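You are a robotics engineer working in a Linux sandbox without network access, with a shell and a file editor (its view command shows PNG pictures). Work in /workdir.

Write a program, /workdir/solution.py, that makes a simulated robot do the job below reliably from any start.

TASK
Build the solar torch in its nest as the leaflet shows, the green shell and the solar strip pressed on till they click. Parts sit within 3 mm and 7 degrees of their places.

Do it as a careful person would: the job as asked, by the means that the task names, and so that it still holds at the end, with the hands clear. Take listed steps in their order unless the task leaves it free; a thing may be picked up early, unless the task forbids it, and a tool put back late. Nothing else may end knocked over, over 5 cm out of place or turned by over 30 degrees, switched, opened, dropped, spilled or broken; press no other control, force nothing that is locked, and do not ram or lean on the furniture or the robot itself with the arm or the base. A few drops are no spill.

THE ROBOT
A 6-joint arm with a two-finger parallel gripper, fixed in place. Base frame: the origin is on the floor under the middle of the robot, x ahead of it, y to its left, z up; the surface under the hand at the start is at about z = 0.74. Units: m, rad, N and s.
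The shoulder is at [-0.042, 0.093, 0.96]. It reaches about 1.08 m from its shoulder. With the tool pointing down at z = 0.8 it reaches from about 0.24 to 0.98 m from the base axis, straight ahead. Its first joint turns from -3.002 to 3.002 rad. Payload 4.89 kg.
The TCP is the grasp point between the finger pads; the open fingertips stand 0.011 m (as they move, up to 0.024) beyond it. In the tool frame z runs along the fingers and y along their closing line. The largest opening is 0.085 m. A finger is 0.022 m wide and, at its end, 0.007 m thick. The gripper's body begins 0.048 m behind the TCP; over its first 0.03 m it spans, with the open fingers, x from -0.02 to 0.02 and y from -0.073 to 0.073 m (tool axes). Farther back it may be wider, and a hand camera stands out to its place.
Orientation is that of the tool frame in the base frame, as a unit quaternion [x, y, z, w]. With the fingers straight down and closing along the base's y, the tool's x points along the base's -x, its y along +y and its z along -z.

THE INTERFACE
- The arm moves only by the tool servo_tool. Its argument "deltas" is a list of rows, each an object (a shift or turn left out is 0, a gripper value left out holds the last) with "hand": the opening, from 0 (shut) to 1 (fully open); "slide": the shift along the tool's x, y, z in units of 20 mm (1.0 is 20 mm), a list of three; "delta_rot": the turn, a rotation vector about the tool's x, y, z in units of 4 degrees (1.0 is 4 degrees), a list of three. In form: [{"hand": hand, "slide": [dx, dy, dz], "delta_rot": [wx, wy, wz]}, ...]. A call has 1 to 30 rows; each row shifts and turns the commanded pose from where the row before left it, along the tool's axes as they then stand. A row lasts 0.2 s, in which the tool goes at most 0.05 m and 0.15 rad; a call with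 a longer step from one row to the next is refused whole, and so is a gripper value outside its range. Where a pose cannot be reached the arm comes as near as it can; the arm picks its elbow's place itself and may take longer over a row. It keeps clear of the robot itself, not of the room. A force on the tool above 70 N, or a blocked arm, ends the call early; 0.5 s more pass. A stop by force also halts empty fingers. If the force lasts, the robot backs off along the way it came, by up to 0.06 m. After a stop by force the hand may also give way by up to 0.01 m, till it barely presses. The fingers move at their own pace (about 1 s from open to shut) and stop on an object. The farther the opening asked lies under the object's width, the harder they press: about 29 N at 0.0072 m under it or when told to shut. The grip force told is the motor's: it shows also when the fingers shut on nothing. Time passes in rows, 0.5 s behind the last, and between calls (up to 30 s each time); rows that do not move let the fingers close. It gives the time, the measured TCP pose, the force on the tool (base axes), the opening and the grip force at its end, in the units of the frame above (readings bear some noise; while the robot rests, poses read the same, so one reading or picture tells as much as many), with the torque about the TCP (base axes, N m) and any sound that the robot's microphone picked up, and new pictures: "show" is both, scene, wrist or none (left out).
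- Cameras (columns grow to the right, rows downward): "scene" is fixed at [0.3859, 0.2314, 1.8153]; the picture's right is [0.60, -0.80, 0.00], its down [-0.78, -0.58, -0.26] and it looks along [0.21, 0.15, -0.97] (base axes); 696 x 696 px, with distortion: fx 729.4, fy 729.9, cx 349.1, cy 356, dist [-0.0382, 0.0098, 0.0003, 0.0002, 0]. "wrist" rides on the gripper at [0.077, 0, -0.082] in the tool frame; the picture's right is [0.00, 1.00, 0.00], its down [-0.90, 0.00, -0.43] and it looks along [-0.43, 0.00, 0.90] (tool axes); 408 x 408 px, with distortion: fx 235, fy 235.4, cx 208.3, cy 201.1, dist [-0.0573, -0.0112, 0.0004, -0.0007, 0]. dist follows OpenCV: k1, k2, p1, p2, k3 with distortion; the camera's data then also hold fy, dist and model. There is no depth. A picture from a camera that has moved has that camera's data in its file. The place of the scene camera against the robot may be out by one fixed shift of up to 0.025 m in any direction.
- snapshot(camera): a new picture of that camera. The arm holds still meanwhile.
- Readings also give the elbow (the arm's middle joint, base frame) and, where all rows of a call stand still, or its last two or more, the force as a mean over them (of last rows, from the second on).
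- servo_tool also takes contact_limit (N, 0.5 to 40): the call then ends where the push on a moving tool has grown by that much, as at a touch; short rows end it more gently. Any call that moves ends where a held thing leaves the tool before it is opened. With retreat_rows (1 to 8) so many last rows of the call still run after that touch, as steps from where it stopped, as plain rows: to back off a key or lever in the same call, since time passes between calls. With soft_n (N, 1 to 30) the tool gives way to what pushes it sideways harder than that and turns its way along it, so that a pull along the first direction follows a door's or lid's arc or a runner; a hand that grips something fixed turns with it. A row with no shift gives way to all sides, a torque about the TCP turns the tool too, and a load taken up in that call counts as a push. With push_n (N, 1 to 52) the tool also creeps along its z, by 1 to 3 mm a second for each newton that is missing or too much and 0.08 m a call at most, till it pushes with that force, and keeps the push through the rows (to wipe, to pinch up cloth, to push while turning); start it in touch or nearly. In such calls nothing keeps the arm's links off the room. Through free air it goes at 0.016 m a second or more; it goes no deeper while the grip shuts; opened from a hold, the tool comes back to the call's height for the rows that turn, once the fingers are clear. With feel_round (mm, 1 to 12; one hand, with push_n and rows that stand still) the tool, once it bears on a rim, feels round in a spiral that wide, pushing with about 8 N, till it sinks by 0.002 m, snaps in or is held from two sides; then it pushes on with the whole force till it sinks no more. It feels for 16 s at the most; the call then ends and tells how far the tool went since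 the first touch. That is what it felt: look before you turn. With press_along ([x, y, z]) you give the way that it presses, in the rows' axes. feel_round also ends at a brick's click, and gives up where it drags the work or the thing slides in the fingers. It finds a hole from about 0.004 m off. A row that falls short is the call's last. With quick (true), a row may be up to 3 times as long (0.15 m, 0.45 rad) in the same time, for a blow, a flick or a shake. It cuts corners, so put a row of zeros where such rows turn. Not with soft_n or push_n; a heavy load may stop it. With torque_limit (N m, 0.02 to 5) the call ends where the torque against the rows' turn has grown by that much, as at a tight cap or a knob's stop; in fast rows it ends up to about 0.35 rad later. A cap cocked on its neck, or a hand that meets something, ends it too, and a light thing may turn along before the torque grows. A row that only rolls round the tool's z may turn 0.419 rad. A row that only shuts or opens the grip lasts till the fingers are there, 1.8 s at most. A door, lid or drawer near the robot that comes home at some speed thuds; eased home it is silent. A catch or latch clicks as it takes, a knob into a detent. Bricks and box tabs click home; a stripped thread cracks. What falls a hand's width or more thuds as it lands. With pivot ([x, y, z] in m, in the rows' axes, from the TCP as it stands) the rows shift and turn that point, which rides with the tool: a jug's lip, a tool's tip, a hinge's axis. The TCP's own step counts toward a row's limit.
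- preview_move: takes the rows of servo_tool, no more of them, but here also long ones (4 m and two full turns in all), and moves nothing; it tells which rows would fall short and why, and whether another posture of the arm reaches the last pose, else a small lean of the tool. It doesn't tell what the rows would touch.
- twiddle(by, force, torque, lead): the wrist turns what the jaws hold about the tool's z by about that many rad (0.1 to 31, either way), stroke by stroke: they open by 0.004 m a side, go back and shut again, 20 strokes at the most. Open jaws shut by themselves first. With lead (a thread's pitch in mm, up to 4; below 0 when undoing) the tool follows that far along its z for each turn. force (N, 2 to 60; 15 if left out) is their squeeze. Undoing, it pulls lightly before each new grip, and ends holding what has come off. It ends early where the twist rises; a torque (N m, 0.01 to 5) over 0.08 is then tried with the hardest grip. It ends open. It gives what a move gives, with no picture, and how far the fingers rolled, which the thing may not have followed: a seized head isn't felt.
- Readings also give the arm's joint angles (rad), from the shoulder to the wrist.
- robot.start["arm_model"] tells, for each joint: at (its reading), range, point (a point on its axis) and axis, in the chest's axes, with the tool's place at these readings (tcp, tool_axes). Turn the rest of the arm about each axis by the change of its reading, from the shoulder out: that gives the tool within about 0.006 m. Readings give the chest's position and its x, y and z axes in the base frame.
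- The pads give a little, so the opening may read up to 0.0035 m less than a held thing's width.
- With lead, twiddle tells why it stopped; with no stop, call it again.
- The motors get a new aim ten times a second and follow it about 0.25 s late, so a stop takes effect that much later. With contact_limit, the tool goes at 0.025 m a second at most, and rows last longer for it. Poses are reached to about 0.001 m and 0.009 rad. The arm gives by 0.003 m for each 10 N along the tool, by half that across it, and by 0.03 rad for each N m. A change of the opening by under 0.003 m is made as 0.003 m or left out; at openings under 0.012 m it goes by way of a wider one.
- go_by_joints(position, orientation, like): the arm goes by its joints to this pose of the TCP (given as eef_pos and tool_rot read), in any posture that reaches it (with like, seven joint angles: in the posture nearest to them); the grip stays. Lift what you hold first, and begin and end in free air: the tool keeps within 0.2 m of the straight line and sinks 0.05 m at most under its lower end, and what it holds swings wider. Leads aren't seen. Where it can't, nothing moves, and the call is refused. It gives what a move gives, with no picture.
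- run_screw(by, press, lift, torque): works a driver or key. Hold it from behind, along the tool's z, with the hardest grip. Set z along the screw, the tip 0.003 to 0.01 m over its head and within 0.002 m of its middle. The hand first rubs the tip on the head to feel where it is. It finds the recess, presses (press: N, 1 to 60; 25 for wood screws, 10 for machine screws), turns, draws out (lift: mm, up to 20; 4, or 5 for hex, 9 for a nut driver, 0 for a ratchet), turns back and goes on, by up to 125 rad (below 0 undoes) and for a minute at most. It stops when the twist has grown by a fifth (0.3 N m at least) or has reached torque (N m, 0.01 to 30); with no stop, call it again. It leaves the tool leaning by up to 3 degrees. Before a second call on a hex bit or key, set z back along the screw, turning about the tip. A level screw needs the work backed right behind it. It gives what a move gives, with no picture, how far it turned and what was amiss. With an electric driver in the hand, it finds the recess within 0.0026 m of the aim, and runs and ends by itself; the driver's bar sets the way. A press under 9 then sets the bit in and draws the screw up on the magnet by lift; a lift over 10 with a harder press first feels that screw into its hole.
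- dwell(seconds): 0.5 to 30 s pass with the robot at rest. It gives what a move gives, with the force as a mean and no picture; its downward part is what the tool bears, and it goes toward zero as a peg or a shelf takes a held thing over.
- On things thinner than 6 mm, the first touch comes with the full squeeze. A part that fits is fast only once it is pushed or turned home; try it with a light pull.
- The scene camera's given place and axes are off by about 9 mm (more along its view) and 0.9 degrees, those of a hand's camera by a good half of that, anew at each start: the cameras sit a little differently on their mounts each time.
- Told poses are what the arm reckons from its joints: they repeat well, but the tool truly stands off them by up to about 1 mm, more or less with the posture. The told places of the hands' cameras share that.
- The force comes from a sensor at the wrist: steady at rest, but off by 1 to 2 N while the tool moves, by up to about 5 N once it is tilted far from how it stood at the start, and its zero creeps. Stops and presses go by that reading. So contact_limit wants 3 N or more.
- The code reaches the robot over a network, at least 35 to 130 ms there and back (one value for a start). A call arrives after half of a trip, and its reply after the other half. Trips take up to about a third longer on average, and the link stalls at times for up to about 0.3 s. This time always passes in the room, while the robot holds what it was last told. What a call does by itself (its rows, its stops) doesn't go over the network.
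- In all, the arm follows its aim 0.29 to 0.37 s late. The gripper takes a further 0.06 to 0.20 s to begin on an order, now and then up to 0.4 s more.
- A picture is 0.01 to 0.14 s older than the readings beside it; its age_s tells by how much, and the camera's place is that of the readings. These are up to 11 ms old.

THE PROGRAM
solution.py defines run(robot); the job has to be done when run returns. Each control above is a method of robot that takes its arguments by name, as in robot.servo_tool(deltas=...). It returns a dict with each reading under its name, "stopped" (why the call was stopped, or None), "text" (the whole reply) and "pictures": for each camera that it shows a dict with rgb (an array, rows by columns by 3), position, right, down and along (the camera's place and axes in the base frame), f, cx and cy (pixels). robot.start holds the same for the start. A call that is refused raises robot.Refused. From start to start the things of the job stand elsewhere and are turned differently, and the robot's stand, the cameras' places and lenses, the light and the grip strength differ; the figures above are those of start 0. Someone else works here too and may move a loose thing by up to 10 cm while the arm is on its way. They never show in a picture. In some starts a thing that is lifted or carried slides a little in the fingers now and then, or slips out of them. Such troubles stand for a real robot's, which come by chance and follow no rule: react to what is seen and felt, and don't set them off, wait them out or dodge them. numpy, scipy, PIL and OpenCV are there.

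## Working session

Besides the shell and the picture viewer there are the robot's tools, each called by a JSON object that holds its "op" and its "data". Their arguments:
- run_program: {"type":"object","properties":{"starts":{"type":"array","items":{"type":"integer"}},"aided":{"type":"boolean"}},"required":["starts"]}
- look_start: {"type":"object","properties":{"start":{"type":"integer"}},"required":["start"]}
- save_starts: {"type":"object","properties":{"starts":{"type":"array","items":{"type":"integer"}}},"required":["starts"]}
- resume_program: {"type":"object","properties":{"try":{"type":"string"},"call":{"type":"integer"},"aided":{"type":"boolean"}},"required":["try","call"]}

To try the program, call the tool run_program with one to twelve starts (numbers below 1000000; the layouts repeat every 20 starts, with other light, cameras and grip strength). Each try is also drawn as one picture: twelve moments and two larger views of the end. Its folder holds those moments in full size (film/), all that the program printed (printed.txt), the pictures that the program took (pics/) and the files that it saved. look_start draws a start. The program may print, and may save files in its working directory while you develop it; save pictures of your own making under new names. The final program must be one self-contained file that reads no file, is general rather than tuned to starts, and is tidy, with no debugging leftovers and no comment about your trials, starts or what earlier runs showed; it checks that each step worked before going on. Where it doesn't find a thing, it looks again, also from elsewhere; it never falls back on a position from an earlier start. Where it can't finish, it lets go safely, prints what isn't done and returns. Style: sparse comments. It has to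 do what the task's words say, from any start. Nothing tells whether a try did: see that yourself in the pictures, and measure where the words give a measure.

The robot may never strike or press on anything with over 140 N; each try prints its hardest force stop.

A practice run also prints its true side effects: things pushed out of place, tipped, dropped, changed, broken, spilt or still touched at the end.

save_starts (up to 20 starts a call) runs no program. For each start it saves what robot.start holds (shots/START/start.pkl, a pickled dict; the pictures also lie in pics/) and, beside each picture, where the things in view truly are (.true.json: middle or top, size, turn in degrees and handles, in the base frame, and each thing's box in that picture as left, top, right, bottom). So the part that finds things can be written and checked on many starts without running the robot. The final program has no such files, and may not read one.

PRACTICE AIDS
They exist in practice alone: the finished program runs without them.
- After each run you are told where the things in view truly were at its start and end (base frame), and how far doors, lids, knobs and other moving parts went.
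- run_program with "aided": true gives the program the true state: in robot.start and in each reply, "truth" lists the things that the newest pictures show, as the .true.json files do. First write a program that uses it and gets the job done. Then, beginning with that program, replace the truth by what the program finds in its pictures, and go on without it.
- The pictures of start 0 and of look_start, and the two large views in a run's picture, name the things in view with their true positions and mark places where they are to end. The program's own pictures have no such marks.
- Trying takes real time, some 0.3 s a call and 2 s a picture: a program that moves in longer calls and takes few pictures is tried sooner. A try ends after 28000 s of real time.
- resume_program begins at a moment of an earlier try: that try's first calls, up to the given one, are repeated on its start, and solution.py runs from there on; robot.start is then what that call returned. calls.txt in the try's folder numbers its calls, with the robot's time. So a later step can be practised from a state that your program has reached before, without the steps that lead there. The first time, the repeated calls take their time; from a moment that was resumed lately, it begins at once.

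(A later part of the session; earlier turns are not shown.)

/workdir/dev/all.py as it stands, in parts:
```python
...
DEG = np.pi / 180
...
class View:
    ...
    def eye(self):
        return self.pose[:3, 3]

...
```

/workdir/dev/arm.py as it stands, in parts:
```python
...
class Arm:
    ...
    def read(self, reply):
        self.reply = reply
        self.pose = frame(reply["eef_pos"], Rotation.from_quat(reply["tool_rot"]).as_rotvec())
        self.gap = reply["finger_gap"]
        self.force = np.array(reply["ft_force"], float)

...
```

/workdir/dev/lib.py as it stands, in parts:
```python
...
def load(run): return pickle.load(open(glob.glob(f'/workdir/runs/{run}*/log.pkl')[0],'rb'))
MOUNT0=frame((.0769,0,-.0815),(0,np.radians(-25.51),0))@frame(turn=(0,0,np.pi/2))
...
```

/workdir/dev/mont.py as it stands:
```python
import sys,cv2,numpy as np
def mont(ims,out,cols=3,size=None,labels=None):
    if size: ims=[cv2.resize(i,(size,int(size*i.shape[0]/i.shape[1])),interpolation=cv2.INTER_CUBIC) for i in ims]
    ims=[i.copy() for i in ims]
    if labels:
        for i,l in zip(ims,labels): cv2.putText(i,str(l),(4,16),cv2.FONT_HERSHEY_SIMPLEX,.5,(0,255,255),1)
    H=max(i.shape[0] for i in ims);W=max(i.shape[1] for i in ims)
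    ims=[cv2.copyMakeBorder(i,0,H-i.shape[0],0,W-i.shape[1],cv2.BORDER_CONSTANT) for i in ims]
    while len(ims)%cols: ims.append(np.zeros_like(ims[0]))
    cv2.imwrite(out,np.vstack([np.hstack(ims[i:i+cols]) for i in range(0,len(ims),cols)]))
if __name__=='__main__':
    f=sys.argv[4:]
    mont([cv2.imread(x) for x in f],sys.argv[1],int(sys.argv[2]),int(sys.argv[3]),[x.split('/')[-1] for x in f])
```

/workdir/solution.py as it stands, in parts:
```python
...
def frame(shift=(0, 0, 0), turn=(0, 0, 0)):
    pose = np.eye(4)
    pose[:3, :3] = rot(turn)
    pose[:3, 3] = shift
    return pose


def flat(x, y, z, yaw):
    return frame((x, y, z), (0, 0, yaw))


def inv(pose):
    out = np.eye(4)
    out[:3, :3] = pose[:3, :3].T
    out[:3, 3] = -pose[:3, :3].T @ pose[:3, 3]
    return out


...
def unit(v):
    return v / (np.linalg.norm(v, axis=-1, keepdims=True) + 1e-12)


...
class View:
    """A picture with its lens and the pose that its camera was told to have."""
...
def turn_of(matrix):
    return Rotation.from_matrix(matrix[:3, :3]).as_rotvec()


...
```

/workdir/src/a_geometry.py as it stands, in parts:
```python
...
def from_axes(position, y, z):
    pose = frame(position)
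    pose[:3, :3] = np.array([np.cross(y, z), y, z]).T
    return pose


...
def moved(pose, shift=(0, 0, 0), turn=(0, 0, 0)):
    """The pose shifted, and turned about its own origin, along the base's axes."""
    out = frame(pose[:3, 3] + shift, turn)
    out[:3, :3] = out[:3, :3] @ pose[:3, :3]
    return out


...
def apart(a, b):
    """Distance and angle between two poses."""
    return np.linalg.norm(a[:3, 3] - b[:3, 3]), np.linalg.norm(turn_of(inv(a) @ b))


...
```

```bash
cd /workdir; cat dev/arm.py; cat dev/lib.py; cat dev/x2.py
```

```text
SHOULDER = np.array([0.06, 0.0, 0.96])
MOUNT = frame((0.0769, 0, -0.0815), (0, np.radians(-25.51), 0)) @ frame(turn=(0, 0, np.pi / 2))
DOWN = frame(turn=(0, np.pi, 0))
UP = np.array([0.0, 0.0, 1.0])
OPEN = 0.085


def tip(gap):
    """How far the fingertips stand beyond the TCP."""
    return np.interp(gap / MM, [0, 9, 17, 30, 42, 51, 68.5, 85.3], [24.1, 24.5, 24.4, 23.5, 22.3, 20.9, 17, 11]) * MM


def raised(pose, height):
    return frame(height * UP) @ pose


def turn_of(matrix):
    return Rotation.from_matrix(matrix[:3, :3]).as_rotvec()


def wrist(position, axis):
    """The fifth joint's axis, and how far the arm is stretched, for a tool along axis."""
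    centre = position - 0.242 * axis - SHOULDER
    swing = np.arctan2(centre[1], centre[0]) - np.arcsin(min(0.1333 / np.hypot(*centre[:2]), 1))
    across = np.array([-np.sin(swing), np.cos(swing), 0])
    ahead = unit(np.cross(axis, across))
    return ahead, np.linalg.norm(centre - 0.0997 * ahead - 0.1333 * across)


def roll_of(pose):
    ahead = wrist(pose[:3, 3], pose[:3, 2])[0]
    return np.arctan2(pose[:3, 1] @ ahead, -pose[:3, 0] @ ahead)


def reachable(pose):
    return 0.2 < wrist(pose[:3, 3], pose[:3, 2])[1] < 0.802 and abs(roll_of(pose)) < 2.98


def between(start, end, share):
    """A pose on the straight way, rolled so that the last joint stays in its range."""
    position = start[:3, 3] + share * (end[:3, 3] - start[:3, 3])
    axis = unit(start[:3, 2] + share * (end[:3, 2] - start[:3, 2]))
    roll = roll_of(start) + share * (roll_of(end) - roll_of(start))
    ahead = wrist(position, axis)[0]
    y = np.sin(roll) * ahead + np.cos(roll) * np.cross(ahead, axis)
    pose = frame(position)
    pose[:3, :3] = np.array([np.cross(y, axis), y, axis]).T
    return pose


class Arm:
    """Absolute moves on top of the relative rows; a Kalman filter follows the commanded pose."""

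    NOISE = np.diag([0.0004 ** 2] * 3 + [0.003 ** 2] * 3)

    def __init__(self, robot):
        self.robot = robot
        self.sounds = []
        self.read(robot.start)
        self.aim, self.doubt = self.pose, self.NOISE

    def read(self, reply):
        self.reply = reply
        self.pose = frame(reply["eef_pos"], Rotation.from_quat(reply["tool_rot"]).as_rotvec())
        self.gap = reply["finger_gap"]
        self.force = np.array(reply["ft_force"], float)

    def follow(self, start, touching):
        """Updates the commanded pose from the reading after a call."""
        error = np.r_[self.pose[:3, 3] - self.aim[:3, 3], turn_of(self.pose @ inv(self.aim))]
        lever = np.eye(6)
        lever[:3, 3:] = np.cross(np.eye(3), self.aim[:3, 3] - start[:3, 3]).T
        self.doubt = lever @ self.doubt @ lever.T + 0.01 * self.NOISE
        spread = np.linalg.inv(self.doubt + self.NOISE)
        if self.reply["stopped"] or (error @ spread @ error > 30 and not touching):
            self.aim, self.doubt = self.pose, 4 * self.NOISE
        elif not touching:
            gain = self.doubt @ spread
            change = gain @ error
            self.doubt = self.doubt - gain @ self.doubt
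            self.aim = frame(self.aim[:3, 3] + change[:3], turn_of(rot(change[3:]) @ self.aim[:3, :3]))

    def go(self, *goals, gap=None, step=0.04, rest=0, show=None, touching=False, **options):
        """Moves through the goals; False if the move was stopped."""
        poses, last = [], self.aim
        for goal in goals:
            swing = max(abs(roll_of(goal) - roll_of(last)), np.linalg.norm(turn_of(goal @ inv(last))))
            count = int(max(np.linalg.norm(goal[:3, 3] - last[:3, 3]) / step, swing / 0.11)) + 1
            poses += [between(last, goal, (i + 1) / count) for i in range(count)]
            last = goal
        poses += [last] * rest
        while poses:
            start, rows = self.aim, []
            for pose in poses[:30]:
                delta = inv(self.aim) @ pose
                rows.append({"slide": (delta[:3, 3] / 0.02).tolist(), "delta_rot": (turn_of(delta) / np.radians(4)).tolist()})
                self.aim = pose
            if gap is not None:
                rows[0]["hand"] = float(np.clip(gap / OPEN, 0, 1))
            poses = poses[30:]
            if show and not poses:
                options["show"] = show
            self.read(self.robot.servo_tool(deltas=rows, **options))
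            self.follow(start, touching)
            if self.reply["stopped"]:
                return False
        return True

    def hand(self, gap, **options):
        self.read(self.robot.servo_tool(deltas=[{"hand": float(np.clip(gap / OPEN, 0, 1))}], **options))
import sys,pickle,time,glob,json; sys.path.insert(0,'/workdir/dev')
from mont import mont
exec(compile(''.join(open(f).read() for f in sorted(glob.glob('/workdir/src/[a-z]_*.py'))),'/workdir/dev/all.py','exec'))
open('/workdir/dev/all.py','w').write(''.join(open(f).read() for f in sorted(glob.glob('/workdir/src/[a-z]_*.py'))))
np.set_printoptions(precision=2,suppress=True,linewidth=200)
def load(run): return pickle.load(open(glob.glob(f'/workdir/runs/{run}*/log.pkl')[0],'rb'))
MOUNT0=frame((.0769,0,-.0815),(0,np.radians(-25.51),0))@frame(turn=(0,0,np.pi/2))
FIX0=frame(np.array([1.80,-1.50,10.6])*MM,np.array([-7.3,1.2,-4.4])*MM)
def tool(r): return frame(r['eef_pos'],Rotation.from_quat(r['tool_rot']).as_rotvec())
def mk(r,mount=MOUNT0@FIX0):
    v=View(r['pictures']['wrist'],tool(r),r['finger_gap'],mount); v.rgb=r['pictures']['wrist']['rgb']; return v
def overlay(v,items,scale=2,crop=None,col=(0,0,255)):
    im=cv2.resize((255*(v.rgb[...,::-1]/255.)**.8).astype(np.uint8),None,fx=scale,fy=scale,interpolation=cv2.INTER_CUBIC)
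    for m,P in items:
        pts,_=m.outline((inv(P)@v.pose)[:3,3],2.5/235); px=v.project(apply(inv(v.pose)@P,pts))
        for p in px[v.inside(px)]: cv2.circle(im,tuple(np.round(((p+.5)*scale-.5)*16).astype(int)),12,col,-1,cv2.LINE_AA,4)
    if crop is not None:
        c=(v.project(apply(inv(v.pose),[crop[0]]))[0]*scale).astype(int); r=int(crop[1]*scale)
        im=cv2.getRectSubPix(im,(2*r,2*r),tuple(map(float,c)))
    return im
def pr(P): return '%s %s'%(P[:3,3]*1e3,np.degrees(Rotation.from_matrix(P[:3,:3]).as_euler('xyz')))
import pickle
np.set_printoptions(linewidth=200, suppress=True, precision=1)
def run(robot):
    a = Arm(robot); log = []; d = np.radians
    T = {t['name']: t for t in robot.start['truth']}
    nest = flat(.5994, .3736, .7402, d(-45)); torch = raised(nest, .040)
    def rec(tag, quiet=False):
        r = a.reply; log.append((tag, r))
        for t in r.get('truth') or []: T[t['name']] = t
        if not quiet: print(len(log) - 1, tag, 'tcp', (inv(torch) @ a.pose)[:3, 3] * 1e3, 'gap', r['finger_gap'], r['finger_force'], 'F', a.force @ torch[:3, :3], (r['stopped'] or '')[:80], [l for l in r['text'].split('\n') if 'heard' in l])
    def tell(n):
        t = T[n]; print('   ', n, apply(inv(torch), t['centre']) * 1e3, t['yaw'], t['tilt'], t.get('foot_top_z'))
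    def look(c, yaw, tilt, dist):
        P = flat(*c, yaw) @ DOWN @ frame(turn=(0, d(tilt), 0)); P = P @ frame(-(MOUNT @ [0, 0, dist, 1])[:3])
        a.go(P, rest=1, show='wrist', gap=OPEN); rec('look', True)
    for n, cx, z0, tilt, gx, tz, w, turn, sx, sz in [
        ('lower shell', 1, .7632, -4.4, -11, -12, 42, 0, 0, 0),
        ('charging pin block', -4, .74, 0, 0, 13.5, 26, 0, -65.5, -13),
        ('torch battery', 0, .74, 0, 0, 13.5, 26, 0, -32.8, -13),
        ('circuit board', 0, .74, 0, 0, 6, 10, 0, 6.8, -3),
        ('switch block', 0, .74, 0, 0, 13, 12, 0, 31.8, -13),
        ('lamp cup', 0, .7708, 0, 12.7, -3, 45, 0, 60.2, -1),
        ('round lens', 0, .7706, 0, 0, -3, 45, 0, 78.9, -1),
        ('upper shell', 0, .74, 0, -24, 2, 42, 0, 0, 0),
        ('solar strip', 0, .758, 0, 0, 0., 25, 0, -11.4, 16)]:
      for attempt in range(3):
        for k in range(2):
            look(T[n]['centre'], d(45), 10, .16)
        if n == 'switch block':
            for yaw, tl in ((0, 25), (45, -10), (90, 0), (-45, -10), (-90, 0), (-135, -10)): look(T[n]['centre'], d(yaw), tl, .135)
        t = T[n]; yaw = d(t['yaw']) if n not in ('lamp cup', 'round lens') else d(-45)
        if n == 'switch block' and abs(wrap(yaw - d(-45))) > 1.6: yaw += np.pi
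        P = flat(*t['centre'][:2], z0, yaw) @ frame((-cx * MM, 0, 0), (0, d(tilt), 0))
        S = torch @ frame((sx * MM, 0, sz * MM))
        G = [flat(gx * MM, 0.00085 * (n == 'circuit board'), tz * MM + tip(w * MM), d(turn + f)) @ DOWN for f in (0, 180)]
        G = min(G, key=lambda g: max(abs(roll_of(P @ g)), abs(roll_of(S @ g))))
        a.go(raised(P @ G, .05), gap=(w + 12) * MM)
        a.go(raised(P @ G, .02)); a.go(P @ G, step=.004, contact_limit=5, show='wrist'); rec(n + ' pre')
        a.hand(0, show='wrist'); rec(n + ' grip')
        ok = a.go(raised(P @ G, .02), step=.01) and a.go(raised(P @ G, .06), raised(S @ G, .05)) and a.go(raised(S @ G, .028), rest=2, show='wrist'); rec(n + ' over')
        if ok: break
        a.go(raised(a.aim, .03))
      h = {'lower shell': .016, 'charging pin block': .016, 'torch battery': .016, 'circuit board': .009, 'switch block': .013, 'lamp cup': .013, 'round lens': .013, 'upper shell': .010, 'solar strip': .007}[n]
      for ax in (0, 1):
        out = []
        for off in (-2, -1, 1, 2):
            Q = S @ frame(np.eye(3)[ax] * off * MM) @ G
            a.go(raised(Q, h)); a.go(raised(Q, -.002), step=.002, contact_limit=5)
            e = (inv(torch) @ a.pose - inv(torch) @ S @ G)[:3, 3] * 1e3
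            out.append('%.1f:z%.1f F%s' % (e[ax], e[2], a.force @ torch[:3, :3]))
            a.go(raised(a.aim, h - e[2] * MM), step=.006)
        print('   ', 'xy'[ax], ' | '.join(out))
      a.go(raised(S @ G, h), show='wrist'); rec(n + ' over')
      a.go(raised(S @ G, -.004), step=.002, contact_limit=4, show='wrist'); rec(n + ' down'); print('    off seat', (inv(torch) @ a.pose - inv(torch) @ S @ G)[:3, 3] * 1e3); tell(n)
      a.hand((w + 8) * MM)
      a.go(raised(a.aim, .02), step=.01); a.go(raised(a.aim, .03))
      if n == 'lower shell':
            Q = torch @ frame((-.030, 0, tip(.034))) @ DOWN
            a.go(raised(Q, .02), gap=.034, rest=3); a.go(raised(Q, .005)); a.go(raised(Q, -.006), step=.002, contact_limit=10); rec('level')
            a.go(raised(Q, .05))
      look(apply(S, [0, 0, 0]), d(45), 15, .15); tell(n)
      look(apply(S, [0, 0, 0]), d(-45), 0, .15)
      if n in ('upper shell', 'solar strip'):
            Q = torch @ frame((-.0114, 0, .019 + tip(0))) @ DOWN
            a.go(raised(Q, .03), gap=0); a.go(raised(Q, .006))
            a.go(raised(Q, -.006), step=.002, contact_limit=4); rec('touch')
            for f in (15, 20, 25, 30):
                a.go(rest=6, push_n=f, touching=True); rec('push %d' % f)
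            a.go(raised(Q, .05)); look(apply(S, [0, 0, 0]), d(45), 15, .15); tell(n)
    pickle.dump(log, open('log.pkl', 'wb'))
```

View /workdir/start0/pics/000_scene.png

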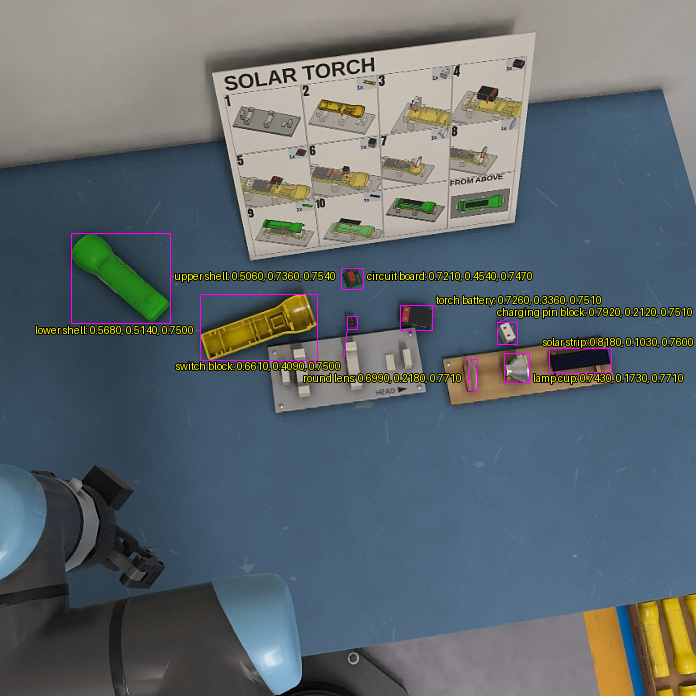

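```bash
cd /workdir; cat dev/mont.py; python3 -c "
exec(open('dev/lib.py').read())
for run in ('004','005','006','007','008'):
    try: L=load(run)
    except Exception as e: print(run,e); continue
    print(run,len(L), [(i,t) if isinstance(t,str) else i for i,(t,r) in enumerate(L) if r.get('pictures')][:100] if isinstance(L[0],tuple) else type(L[0]))
T=pickle.load(open('dev/truth.pkl','rb'))
for n,t in T[0].items(): print(n,{k:v for k,v in t.items() if k!='name'})
"; cat start0/pics/000_wrist.json
```

```text
import sys,cv2,numpy as np
def mont(ims,out,cols=3,size=None,labels=None):
    if size: ims=[cv2.resize(i,(size,int(size*i.shape[0]/i.shape[1])),interpolation=cv2.INTER_CUBIC) for i in ims]
    ims=[i.copy() for i in ims]
    if labels:
        for i,l in zip(ims,labels): cv2.putText(i,str(l),(4,16),cv2.FONT_HERSHEY_SIMPLEX,.5,(0,255,255),1)
    H=max(i.shape[0] for i in ims);W=max(i.shape[1] for i in ims)
    ims=[cv2.copyMakeBorder(i,0,H-i.shape[0],0,W-i.shape[1],cv2.BORDER_CONSTANT) for i in ims]
    while len(ims)%cols: ims.append(np.zeros_like(ims[0]))
    cv2.imwrite(out,np.vstack([np.hstack(ims[i:i+cols]) for i in range(0,len(ims),cols)]))
if __name__=='__main__':
    f=sys.argv[4:]
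    mont([cv2.imread(x) for x in f],sys.argv[1],int(sys.argv[2]),int(sys.argv[3]),[x.split('/')[-1] for x in f])
004 28 [(0, 'finger'), (1, 'finger'), (2, 'finger'), (3, 'finger'), (4, 'finger'), (5, 'finger'), (6, 'finger'), (7, 'finger'), (8, 'nest'), (9, 'nest'), (10, 'nest'), (11, 'nest'), (12, 'nest'), (13, 'nest'), (14, 'nest'), (15, 'nest'), (16, 'nest'), (17, 'nest'), (18, 'nest'), (19, 'nest'), (20, 'nest'), (21, 'nest'), (22, 'nest'), (23, 'nest'), (24, 'nest'), (25, 'nest'), (26, 'nest'), (27, 'nest')]
005 list index out of range
006 94 [(0, 'switch block pre'), (1, 'switch block grip'), (2, 'switch block held'), (4, 'switch block'), (5, 'switch block'), (6, 'switch block'), (7, 'switch block'), (8, 'switch block'), (9, 'switch block'), (10, 'switch block'), (11, 'switch block'), (12, 'circuit board pre'), (13, 'circuit board grip'), (14, 'circuit board held'), (16, 'circuit board'), (17, 'circuit board'), (18, 'circuit board'), (19, 'circuit board'), (20, 'circuit board'), (21, 'circuit board'), (22, 'circuit board'), (23, 'circuit board'), (24, 'charging pin block pre'), (25, 'charging pin block grip'), (26, 'charging pin block held'), (28, 'charging pin block'), (29, 'charging pin block'), (30, 'charging pin block'), (31, 'charging pin block'), (32, 'charging pin block'), (33, 'charging pin block'), (34, 'charging pin block'), (35, 'charging pin block'), (36, 'torch battery pre'), (37, 'torch battery grip'), (38, 'torch battery held'), (40, 'torch battery'), (41, 'torch battery'), (42, 'torch battery'), (43, 'torch battery'), (44, 'torch battery'), (45, 'torch battery'), (46, 'torch battery'), (47, 'torch battery'), (48, 'lower shell pre'), (49, 'lower shell grip'), (50, 'lower shell held'), (52, 'lower shell'), (53, 'lower shell'), (54, 'lower shell'), (55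, 'lower shell'), (56, 'lower shell'), (57, 'lower shell'), (58, 'lower shell'), (59, 'lower shell'), (60, 'lower shell'), (61, 'lower shell'), (62, 'upper shell pre'), (63, 'upper shell grip'), (64, 'upper shell held'), (66, 'upper shell'), (67, 'upper shell'), (68, 'upper shell'), (69, 'upper shell'), (70, 'upper shell'), (71, 'upper shell'), (72, 'upper shell'), (73, 'upper shell'), (74, 'upper shell'), (75, 'upper shell'), (76, 'round lens'), (77, 'round lens'), (78, 'round lens'), (79, 'round lens'), (80, 'round lens'), (81, 'round lens'), (82, 'lamp cup'), (83, 'lamp cup'), (84, 'lamp cup'), (85, 'lamp cup'), (86, 'lamp cup'), (87, 'lamp cup'), (88, 'solar strip'), (89, 'solar strip'), (90, 'solar strip'), (91, 'solar strip'), (92, 'solar strip'), (93, 'solar strip')]
007 96 [(0, 'look'), (1, 'look'), (2, 'lower shell pre'), (3, 'lower shell grip'), (4, 'lower shell over'), (5, 'lower shell down'), (6, 'lower shell open'), (7, 'look'), (8, 'look'), (9, 'look'), (10, 'look'), (11, 'look'), (12, 'look'), (13, 'look'), (14, 'look'), (15, 'look'), (16, 'look'), (17, 'look'), (18, 'look'), (19, 'look'), (20, 'look'), (21, 'look'), (22, 'charging pin block pre'), (23, 'charging pin block grip'), (24, 'charging pin block over'), (25, 'charging pin block down'), (26, 'charging pin block open'), (27, 'look'), (28, 'look'), (29, 'look'), (30, 'torch battery pre'), (31, 'torch battery grip'), (32, 'torch battery over'), (33, 'torch battery down'), (34, 'torch battery open'), (35, 'look'), (36, 'look'), (37, 'look'), (38, 'circuit board pre'), (39, 'circuit board grip'), (40, 'circuit board over'), (41, 'circuit board down'), (42, 'circuit board open'), (43, 'look'), (44, 'look'), (45, 'look'), (46, 'switch block pre'), (47, 'switch block grip'), (48, 'switch block over'), (49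, 'switch block down'), (50, 'switch block open'), (51, 'look'), (52, 'look'), (53, 'look'), (54, 'lamp cup pre'), (55, 'lamp cup grip'), (56, 'lamp cup over'), (57, 'lamp cup down'), (58, 'lamp cup open'), (59, 'look'), (60, 'look'), (61, 'look'), (62, 'round lens pre'), (63, 'round lens grip'), (64, 'round lens over'), (65, 'round lens down'), (66, 'round lens open'), (67, 'look'), (68, 'look'), (69, 'look'), (70, 'upper shell pre'), (71, 'upper shell grip'), (72, 'upper shell over'), (73, 'upper shell down'), (74, 'upper shell open'), (75, 'look'), (81, 'look'), (82, 'look'), (83, 'look'), (84, 'solar strip pre'), (85, 'solar strip grip'), (86, 'solar strip over'), (87, 'solar strip down'), (88, 'solar strip open'), (89, 'look'), (95, 'look')]
008 100 [(0, 'look'), (1, 'look'), (2, 'lower shell pre'), (3, 'lower shell grip'), (4, 'lower shell over'), (5, 'lower shell over'), (6, 'lower shell down'), (8, 'look'), (9, 'look'), (10, 'look'), (11, 'look'), (12, 'charging pin block pre'), (13, 'charging pin block grip'), (14, 'charging pin block over'), (15, 'charging pin block over'), (16, 'charging pin block down'), (17, 'look'), (18, 'look'), (19, 'look'), (20, 'look'), (21, 'torch battery pre'), (22, 'torch battery grip'), (23, 'torch battery over'), (24, 'torch battery over'), (25, 'torch battery down'), (26, 'look'), (27, 'look'), (28, 'look'), (29, 'look'), (30, 'circuit board pre'), (31, 'circuit board grip'), (32, 'circuit board over'), (33, 'circuit board over'), (34, 'circuit board down'), (35, 'look'), (36, 'look'), (37, 'look'), (38, 'look'), (39, 'look'), (40, 'look'), (41, 'look'), (42, 'look'), (43, 'look'), (44, 'look'), (45, 'switch block pre'), (46, 'switch block grip'), (47, 'switch block over'), (48, 'switch block over'), (49, 'switch block down'), (50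, 'look'), (51, 'look'), (52, 'look'), (53, 'look'), (54, 'lamp cup pre'), (55, 'lamp cup grip'), (56, 'lamp cup over'), (57, 'lamp cup over'), (58, 'lamp cup down'), (59, 'look'), (60, 'look'), (61, 'look'), (62, 'look'), (63, 'round lens pre'), (64, 'round lens grip'), (65, 'round lens over'), (66, 'round lens over'), (67, 'round lens down'), (68, 'look'), (69, 'look'), (70, 'look'), (71, 'look'), (72, 'upper shell pre'), (73, 'upper shell grip'), (74, 'upper shell over'), (75, 'upper shell over'), (76, 'upper shell down'), (77, 'look'), (78, 'look'), (84, 'look'), (85, 'look'), (86, 'look'), (87, 'solar strip pre'), (88, 'solar strip grip'), (89, 'solar strip over'), (90, 'solar strip over'), (91, 'solar strip down'), (92, 'look'), (93, 'look'), (99, 'look')]
lower shell {'centre': [0.568, 0.514, 0.75], 'size': [0.168, 0.056, 0.031], 'yaw': -34.0, 'tilt': 5, 'foot_top_z': [0.727, 0.773], 'box': [200, 294, 317, 360]}
charging pin block {'centre': [0.792, 0.212, 0.751], 'size': [0.022, 0.026, 0.021], 'yaw': 149.0, 'tilt': 0, 'foot_top_z': [0.74, 0.761], 'box': [497, 322, 517, 344]}
torch battery {'centre': [0.726, 0.336, 0.751], 'size': [0.045, 0.026, 0.022], 'yaw': 118.0, 'tilt': 0, 'foot_top_z': [0.74, 0.762], 'box': [400, 305, 432, 330]}
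circuit board {'centre': [0.721, 0.454, 0.747], 'size': [0.027, 0.026, 0.014], 'yaw': 61.0, 'tilt': 0, 'foot_top_z': [0.74, 0.754], 'box': [341, 268, 363, 289]}
switch block {'centre': [0.661, 0.409, 0.75], 'size': [0.014, 0.012, 0.02], 'yaw': -132.0, 'tilt': 0, 'foot_top_z': [0.74, 0.759], 'box': [347, 316, 357, 329]}
lamp cup {'centre': [0.743, 0.173, 0.771], 'size': [0.045, 0.045, 0.028], 'yaw': -135.0, 'tilt': 90, 'foot_top_z': [0.748, 0.793], 'box': [504, 353, 529, 383]}
round lens {'centre': [0.699, 0.218, 0.771], 'size': [0.045, 0.045, 0.002], 'yaw': -45.0, 'tilt': 90, 'foot_top_z': [0.748, 0.793], 'box': [468, 359, 477, 390]}
upper shell {'centre': [0.506, 0.736, 0.754], 'size': [0.168, 0.056, 0.028], 'yaw': 87.0, 'tilt': 0, 'foot_top_z': [0.74, 0.768], 'box': [71, 233, 170, 323]}
solar strip {'centre': [0.818, 0.103, 0.76], 'size': [0.088, 0.025, 0.003], 'yaw': -45.0, 'tilt': 0, 'foot_top_z': [0.758, 0.761], 'box': [549, 348, 611, 372]}
{"position": [0.1884, 0.4232, 1.1374], "right": [-0.0018, 1.0, 0.0], "down": [0.9018, 0.0016, 0.4321], "along": [0.4321, 0.0008, -0.9019], "f": 235.0, "cx": 208.3, "cy": 201.1, "fy": 235.4, "dist": [-0.0573, -0.0112, 0.0004, -0.0007, 0], "model": "radial", "age_s": 0.043}
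```

```bash
cd /workdir; python3 -c "
exec(open('dev/lib.py').read())
np.set_printoptions(precision=4)
for s in (0,5,11):
    S=pickle.load(open(f'shots/{s}/start.pkl','rb'))
    print([k for k in S]); print(S['arm_model']); print({k:v for k,v in S.items() if k not in ('arm_model','pictures','text','truth')})
for s in range(20):
    S=pickle.load(open(f'shots/{s}/start.pkl','rb'))
    m=S['arm_model']; print(s,S['eef_pos'],S['chest position'] if 'chest position' in S else '',[ (j['point']) for j in (m['joints'] if isinstance(m,dict) and 'joints' in m else [])][:2])
"
```

```text
['stopped', 'text', 'time', 'eef_pos', 'tool_rot', 'ft_force', 'moment', 'finger_gap', 'finger_force', 'joint angles', 'elbow', 'chest position', 'chest axes', 'pictures', 'arm_model']
{'at': [0.82955, -0.07697, 0.0, 1.86663, 1.79018, 1.57202, 0.82746], 'range': [[-2.96706, 2.96706], [-1.65806, 1.95477], [0.0, 0.0], [0.03491, 2.86234], [-1.15192, 4.76475], [-2.96706, 2.96706], [-3.05433, 3.05433]], 'point': [[0.06, 0.0, 0.0], [-0.0418, 0.0932, 0.0], [-0.0418, 0.0932, 0.0], [0.0327, -0.0194, 0.4237], [0.2911, 0.2628, 0.3386], [0.1975, 0.3486, 0.3386], [0.2651, 0.4223, 0.2387]], 'axis': [[0.0, 0.0, 1.0], [-0.7376, 0.6753, 0.0], [0.0, 0.0, 0.0], [-0.7376, 0.6753, 0.0], [0.7376, -0.6753, 0.0], [-0.6753, -0.7376, -0.0005], [0.0013, -0.0005, -1.0]], 'slides': [False, False, False, False, False, False, False], 'tcp': [0.2653, 0.4222, 0.0966], 'tool_axes': [[-1.0, -0.002, -0.0012], [-0.002, 1.0, -0.0005], [0.0013, -0.0005, -1.0]]}
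{'stopped': None, 'time': 0.0, 'eef_pos': [0.2652, 0.4223, 1.0567], 'tool_rot': [-0.001, 1.0, 0.0, 0.001], 'ft_force': [0.0, 0.0, 0.0], 'moment': [0.0, 0.0, 0.0], 'finger_gap': 0.0853, 'finger_force': 0.2, 'joint angles': [0.829, -0.077, 0.0, 1.868, 1.791, 1.573, 0.827], 'elbow': [0.0331, -0.019, 1.3841], 'chest position': [0.0001, -0.0001, 0.9599], 'chest axes': [[1.0, 0.0002, 0.0], [-0.0002, 1.0, 0.0], [0.0, 0.0, 1.0]]}
['stopped', 'text', 'time', 'eef_pos', 'tool_rot', 'ft_force', 'moment', 'finger_gap', 'finger_force', 'joint angles', 'elbow', 'chest position', 'chest axes', 'pictures', 'arm_model']
{'at': [0.09128, 0.08011, 0.0, 1.6996, 1.77936, 1.57062, 0.09146], 'range': [[-2.96706, 2.96706], [-1.65806, 1.95477], [0.0, 0.0], [0.03491, 2.86234], [-1.15192, 4.76475], [-2.96706, 2.96706], [-3.05433, 3.05433]], 'point': [[0.06, 0.0, 0.0], [0.0474, 0.1374, 0.0], [0.0474, 0.1374, 0.0], [0.0932, 0.0101, 0.4236], [0.4751, 0.045, 0.3423], [0.4635, 0.1715, 0.3423], [0.563, 0.1807, 0.2423]], 'axis': [[0.0, 0.0, 1.0], [-0.0912, 0.9958, 0.0], [0.0, 0.0, 0.0], [-0.0912, 0.9958, 0.0], [0.0912, -0.9958, 0.0], [-0.9958, -0.0912, 0.0003], [-0.0004, 0.0002, -1.0]], 'slides': [False, False, False, False, False, False, False], 'tcp': [0.563, 0.1807, 0.1003], 'tool_axes': [[-1.0, 0.0002, 0.0004], [0.0002, 1.0, 0.0002], [-0.0004, 0.0002, -1.0]]}
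{'stopped': None, 'time': 0.0, 'eef_pos': [0.5628, 0.1806, 1.0605], 'tool_rot': [0.0, 1.0, 0.0, 0.0], 'ft_force': [0.0, 0.0, 0.0], 'moment': [0.0, 0.0, 0.0], 'finger_gap': 0.0853, 'finger_force': 0.1, 'joint angles': [0.091, 0.08, 0.0, 1.7, 1.78, 1.571, 0.091], 'elbow': [0.0929, 0.01, 1.3841], 'chest position': [-0.0002, 0.0001, 0.9597], 'chest axes': [[1.0, 0.0, 0.0], [0.0, 1.0, 0.0], [0.0, 0.0, 1.0]]}
['stopped', 'text', 'time', 'eef_pos', 'tool_rot', 'ft_force', 'moment', 'finger_gap', 'finger_force', 'joint angles', 'elbow', 'chest position', 'chest axes', 'pictures', 'arm_model']
{'at': [-0.04608, 0.10437, 0.0, 1.68477, 1.78879, 1.57115, -0.04625], 'range': [[-2.96706, 2.96706], [-1.65806, 1.95477], [0.0, 0.0], [0.03491, 2.86234], [-1.15192, 4.76475], [-2.96706, 2.96706], [-3.05433, 3.05433]], 'point': [[0.06, 0.0, 0.0], [0.0664, 0.1379, 0.0], [0.0664, 0.1379, 0.0], [0.1046, 0.0049, 0.4227], [0.4869, -0.0127, 0.3378], [0.4927, 0.1142, 0.3378], [0.5926, 0.1095, 0.2377]], 'axis': [[0.0, 0.0, 1.0], [0.0461, 0.9989, 0.0], [0.0, 0.0, 0.0], [0.0461, 0.9989, 0.0], [-0.0461, -0.9989, 0.0], [-0.9989, 0.0461, 0.0004], [-0.0005, -0.0003, -1.0]], 'slides': [False, False, False, False, False, False, False], 'tcp': [0.5925, 0.1095, 0.0957], 'tool_axes': [[-1.0, 0.0, 0.0005], [0.0, 1.0, -0.0003], [-0.0005, -0.0003, -1.0]]}
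{'stopped': None, 'time': 0.0, 'eef_pos': [0.5925, 0.1094, 1.0558], 'tool_rot': [0.0, 1.0, 0.0, 0.0], 'ft_force': [0.0, 0.0, 0.0], 'moment': [0.0, 0.0, 0.0], 'finger_gap': 0.0853, 'finger_force': 0.0, 'joint angles': [-0.045, 0.105, 0.0, 1.684, 1.789, 1.571, -0.045], 'elbow': [0.1051, 0.0049, 1.383], 'chest position': [0.0, -0.0, 0.96], 'chest axes': [[1.0, 0.0002, 0.0], [-0.0002, 1.0, 0.0], [0.0, 0.0, 1.0]]}
0 [0.2652, 0.4223, 1.0567] [0.0001, -0.0001, 0.9599] []
1 [0.3749, 0.3388, 1.0868] [0.0001, -0.0, 0.96] []
2 [0.5503, -0.1092, 1.0911] [0.0001, 0.0002, 0.9599] []
3 [0.5878, -0.0823, 1.0848] [-0.0003, -0.0, 0.9601] []
4 [0.4639, 0.2032, 1.061] [0.0, 0.0, 0.96] []
5 [0.5628, 0.1806, 1.0605] [-0.0002, 0.0001, 0.9597] []
6 [0.4731, -0.0676, 1.0233] [0.0001, -0.0, 0.9599] []
7 [0.2349, 0.4991, 1.0648] [0.0001, -0.0001, 0.9601] []
8 [0.6014, -0.1609, 1.0006] [0.0, 0.0001, 0.9601] []
9 [0.5007, -0.0142, 0.9994] [0.0001, -0.0001, 0.96] []
10 [0.5394, -0.3236, 1.0114] [0.0, 0.0001, 0.96] []
11 [0.5925, 0.1094, 1.0558] [0.0, -0.0, 0.96] []
12 [0.5127, 0.2822, 1.0444] [0.0, -0.0001, 0.96] []
13 [0.1325, 0.6197, 1.0168] [0.0001, 0.0002, 0.9599] []
14 [0.5138, 0.3771, 1.0327] [0.0001, -0.0001, 0.9599] []
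15 [0.5531, -0.0913, 1.0754] [-0.0001, 0.0001, 0.9601] []
16 [0.548, 0.2845, 1.0114] [0.0001, -0.0001, 0.9601] []
17 [0.6051, -0.0323, 1.0693] [-0.0001, 0.0001, 0.9602] []
18 [-0.0144, 0.4571, 1.0555] [0.0, 0.0001, 0.96] []
19 [0.5385, -0.1481, 1.0344] [-0.0001, -0.0, 0.96] []
```

```bash
cd /workdir; cat > src/e_arm.py <<'EOF'
# ---------------------------------------------------------------- arm

SHOULDER = np.array([0.06, 0.0, 0.96])
DOWN = frame(turn=np.pi * Y)
OPEN = 0.085


def raised(pose, height):
    return moved(pose, height * Z)


def wrist(position, axis):
    """The fifth joint's axis, and how far the arm is stretched, for a tool along axis."""
    centre = position - 0.242 * axis - SHOULDER
    swing = np.arctan2(centre[1], centre[0]) - np.arcsin(min(0.1333 / np.hypot(*centre[:2]), 1))
    across = np.array([-np.sin(swing), np.cos(swing), 0])
    ahead = unit(np.cross(axis, across))
    return ahead, np.linalg.norm(centre - 0.0997 * ahead - 0.1333 * across)


def roll_of(pose):
    ahead = wrist(pose[:3, 3], pose[:3, 2])[0]
    return np.arctan2(pose[:3, 1] @ ahead, -pose[:3, 0] @ ahead)


def reachable(pose):
    return 0.25 < wrist(pose[:3, 3], pose[:3, 2])[1] < 0.802 and abs(roll_of(pose)) < 2.98


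def between(start, end, share):
    """A pose on the straight way, rolled so that the last joint stays in its range."""
    position = start[:3, 3] + share * (end[:3, 3] - start[:3, 3])
    axis = unit(start[:3, 2] + share * (end[:3, 2] - start[:3, 2]))
    roll = roll_of(start) + share * (roll_of(end) - roll_of(start))
    ahead = wrist(position, axis)[0]
    return from_axes(position, np.sin(roll) * ahead + np.cos(roll) * np.cross(ahead, axis), axis)


def way(start, goals, step):
    """Poses through the goals, each within one row of the one before."""
    poses = []
    for goal in goals:
        shift, turn = apart(start, goal)
        count = int(max(shift / step, max(turn, abs(roll_of(goal) - roll_of(start))) / 0.11)) + 1
        poses += [between(start, goal, (i + 1) / count) for i in range(count)]
        start = goal
    return poses


class Arm:
    """Absolute moves on top of the relative rows; a Kalman filter follows the commanded pose."""

    NOISE = np.diag([0.0004 ** 2] * 3 + [0.003 ** 2] * 3)

    def __init__(self, robot):
        self.robot = robot
        self.read(robot.start)
        self.aim, self.doubt = self.pose, self.NOISE
        camera = robot.start["pictures"]["wrist"]
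        self.mount = inv(self.pose) @ from_axes(camera["position"], unit(np.array(camera["down"])), unit(np.array(camera["along"])))

    def read(self, reply):
        self.reply = reply
        self.pose = frame(reply["eef_pos"], Rotation.from_quat(reply["tool_rot"]).as_rotvec())
        self.gap = reply["finger_gap"]

    def view(self):
        return View(self.reply["pictures"]["wrist"], self.pose, self.gap, self.mount)

    def follow(self, start, touching):
        """Updates the commanded pose from the reading after a call."""
        error = np.r_[self.pose[:3, 3] - self.aim[:3, 3], turn_of(self.pose @ inv(self.aim))]
        lever = np.eye(6)
        lever[:3, 3:] = np.cross(np.eye(3), self.aim[:3, 3] - start[:3, 3]).T
        self.doubt = lever @ self.doubt @ lever.T + 0.01 * self.NOISE
        spread = np.linalg.inv(self.doubt + self.NOISE)
        if self.reply["stopped"] or (error @ spread @ error > 30 and not touching):
            self.aim, self.doubt = self.pose, 4 * self.NOISE
        elif not touching:
            gain = self.doubt @ spread
            self.doubt = self.doubt - gain @ self.doubt
            self.aim = moved(self.aim, *np.split(gain @ error, 2))

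    def go(self, *goals, gap=None, step=0.04, rest=0, show=False, touching=False, **options):
        """Moves through the goals; False if the move was stopped."""
        poses = way(self.aim, goals, step) + [goals[-1] if goals else self.aim] * rest
        while poses:
            start, rows = self.aim, []
            for pose in poses[:30]:
                delta = inv(self.aim) @ pose
                rows.append({"slide": (delta[:3, 3] / 0.02).tolist(), "delta_rot": (turn_of(delta) / (4 * DEG)).tolist()})
                self.aim = pose
            if gap is not None:
                rows[0]["hand"] = float(np.clip(gap / OPEN, 0, 1))
            poses = poses[30:]
            self.read(self.robot.servo_tool(deltas=rows, show="wrist" if show and not poses else "none", **options))
            self.follow(start, touching)
            if self.reply["stopped"]:
                return False
        return True

    def hand(self, gap):
        self.read(self.robot.servo_tool(deltas=[{"hand": float(np.clip(gap / OPEN, 0, 1))}]))


EOF
cat > dev/spy.py <<'EOF'


import pickle as _pickle, traceback as _traceback
_run = run
class _Spy:
    def __init__(self, robot):
        self._r = robot; self.Refused = robot.Refused; self.log = []
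        self.start = self._keep('start', {}, robot.start)
    def _keep(self, name, kw, reply):
        r = dict(reply)
        if r.get('pictures'): r['pictures'] = {k: v for k, v in r['pictures'].items() if k == 'wrist'}
        self.log.append((name, kw, r))
        out = dict(reply); out.pop('truth', None); return out
    def __getattr__(self, name):
        def call(**kw): return self._keep(name, kw, getattr(self._r, name)(**kw))
        return call
def run(robot):
    global SPY
    SPY = _Spy(robot)
    try: _run(SPY)
    except Exception: print(_traceback.format_exc())
    finally: _pickle.dump(SPY.log, open('log.pkl', 'wb'))
EOF
cat > dev/x3.py <<'EOF'
def run(robot):
    a = Arm(robot)
    az0 = np.arctan2(a.pose[1, 3], a.pose[0, 3] - .06) / DEG
    azs = np.arange(-50, 101, 25)
    if az0 > 25: azs = azs[::-1]
    a.go(moved(a.aim, (1.08 - a.pose[2, 3]) * Z))
    def at(az):
        spot = flat(SHOULDER * (1, 1, 0) + 1.08 * Z, az * DEG) @ flat((.70, .1, 0), np.pi / 2) @ DOWN @ frame(turn=25 * DEG * Y)
        return spot
    first = [at(x) for x in np.linspace(az0, azs[0], 4)[1:-1]]
    for az in azs:
        print(az, reachable(at(az)), roll_of(at(az)))
        a.go(*first, at(az), rest=1, show=True); first = []
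        print(a.pose[:3, 3], a.view().eye, a.view().pose[:3, 2])
EOF
cat src/a_*.py src/b_*.py src/c_*.py src/d_*.py src/e_*.py dev/x3.py dev/spy.py > solution.py
python3 -c "
exec(open('dev/lib.py').read())
for az in (-50,100):
    P=flat(SHOULDER * (1, 1, 0) + 1.08 * Z, az * DEG) @ flat((.70, .1, 0), np.pi / 2) @ DOWN @ frame(turn=25 * DEG * Y)
    print(P, reachable(P), roll_of(P), (P@MOUNT0), wrist(P[:3,3],P[:3,2]))
"
```

```text
[[-0.69 -0.64 -0.32  0.59]
 [-0.58  0.77 -0.27 -0.47]
 [ 0.42  0.   -0.91  1.08]
 [ 0.    0.    0.    1.  ]] True -1.4634891110876869 [[-0.64  0.77  0.01  0.56]
 [ 0.77  0.64  0.01 -0.49]
 [-0.    0.01 -1.    1.19]
 [ 0.    0.    0.    1.  ]] (array([ 0.71, -0.7 , -0.05]), np.float64(0.7061151963457564))
[[ 0.89  0.17  0.42 -0.16]
 [ 0.16 -0.98  0.07  0.67]
 [ 0.42  0.   -0.91  1.08]
 [ 0.    0.    0.    1.  ]] True -1.4634891110876864 [[ 0.17 -0.98 -0.01 -0.13]
 [-0.98 -0.17 -0.    0.68]
 [-0.    0.01 -1.    1.19]
 [ 0.    0.    0.    1.  ]] (array([-0.27,  0.96, -0.05]), np.float64(0.7061151963457565))
```

```bash
cd /workdir; sed -i 's/flat((.70, .1, 0)/flat((.70, .035, 0)/; s/1\.08/1.07/g' dev/x3.py; cat src/a_*.py src/b_*.py src/c_*.py src/d_*.py src/e_*.py dev/x3.py dev/spy.py > solution.py
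```

```text
(no output)
```

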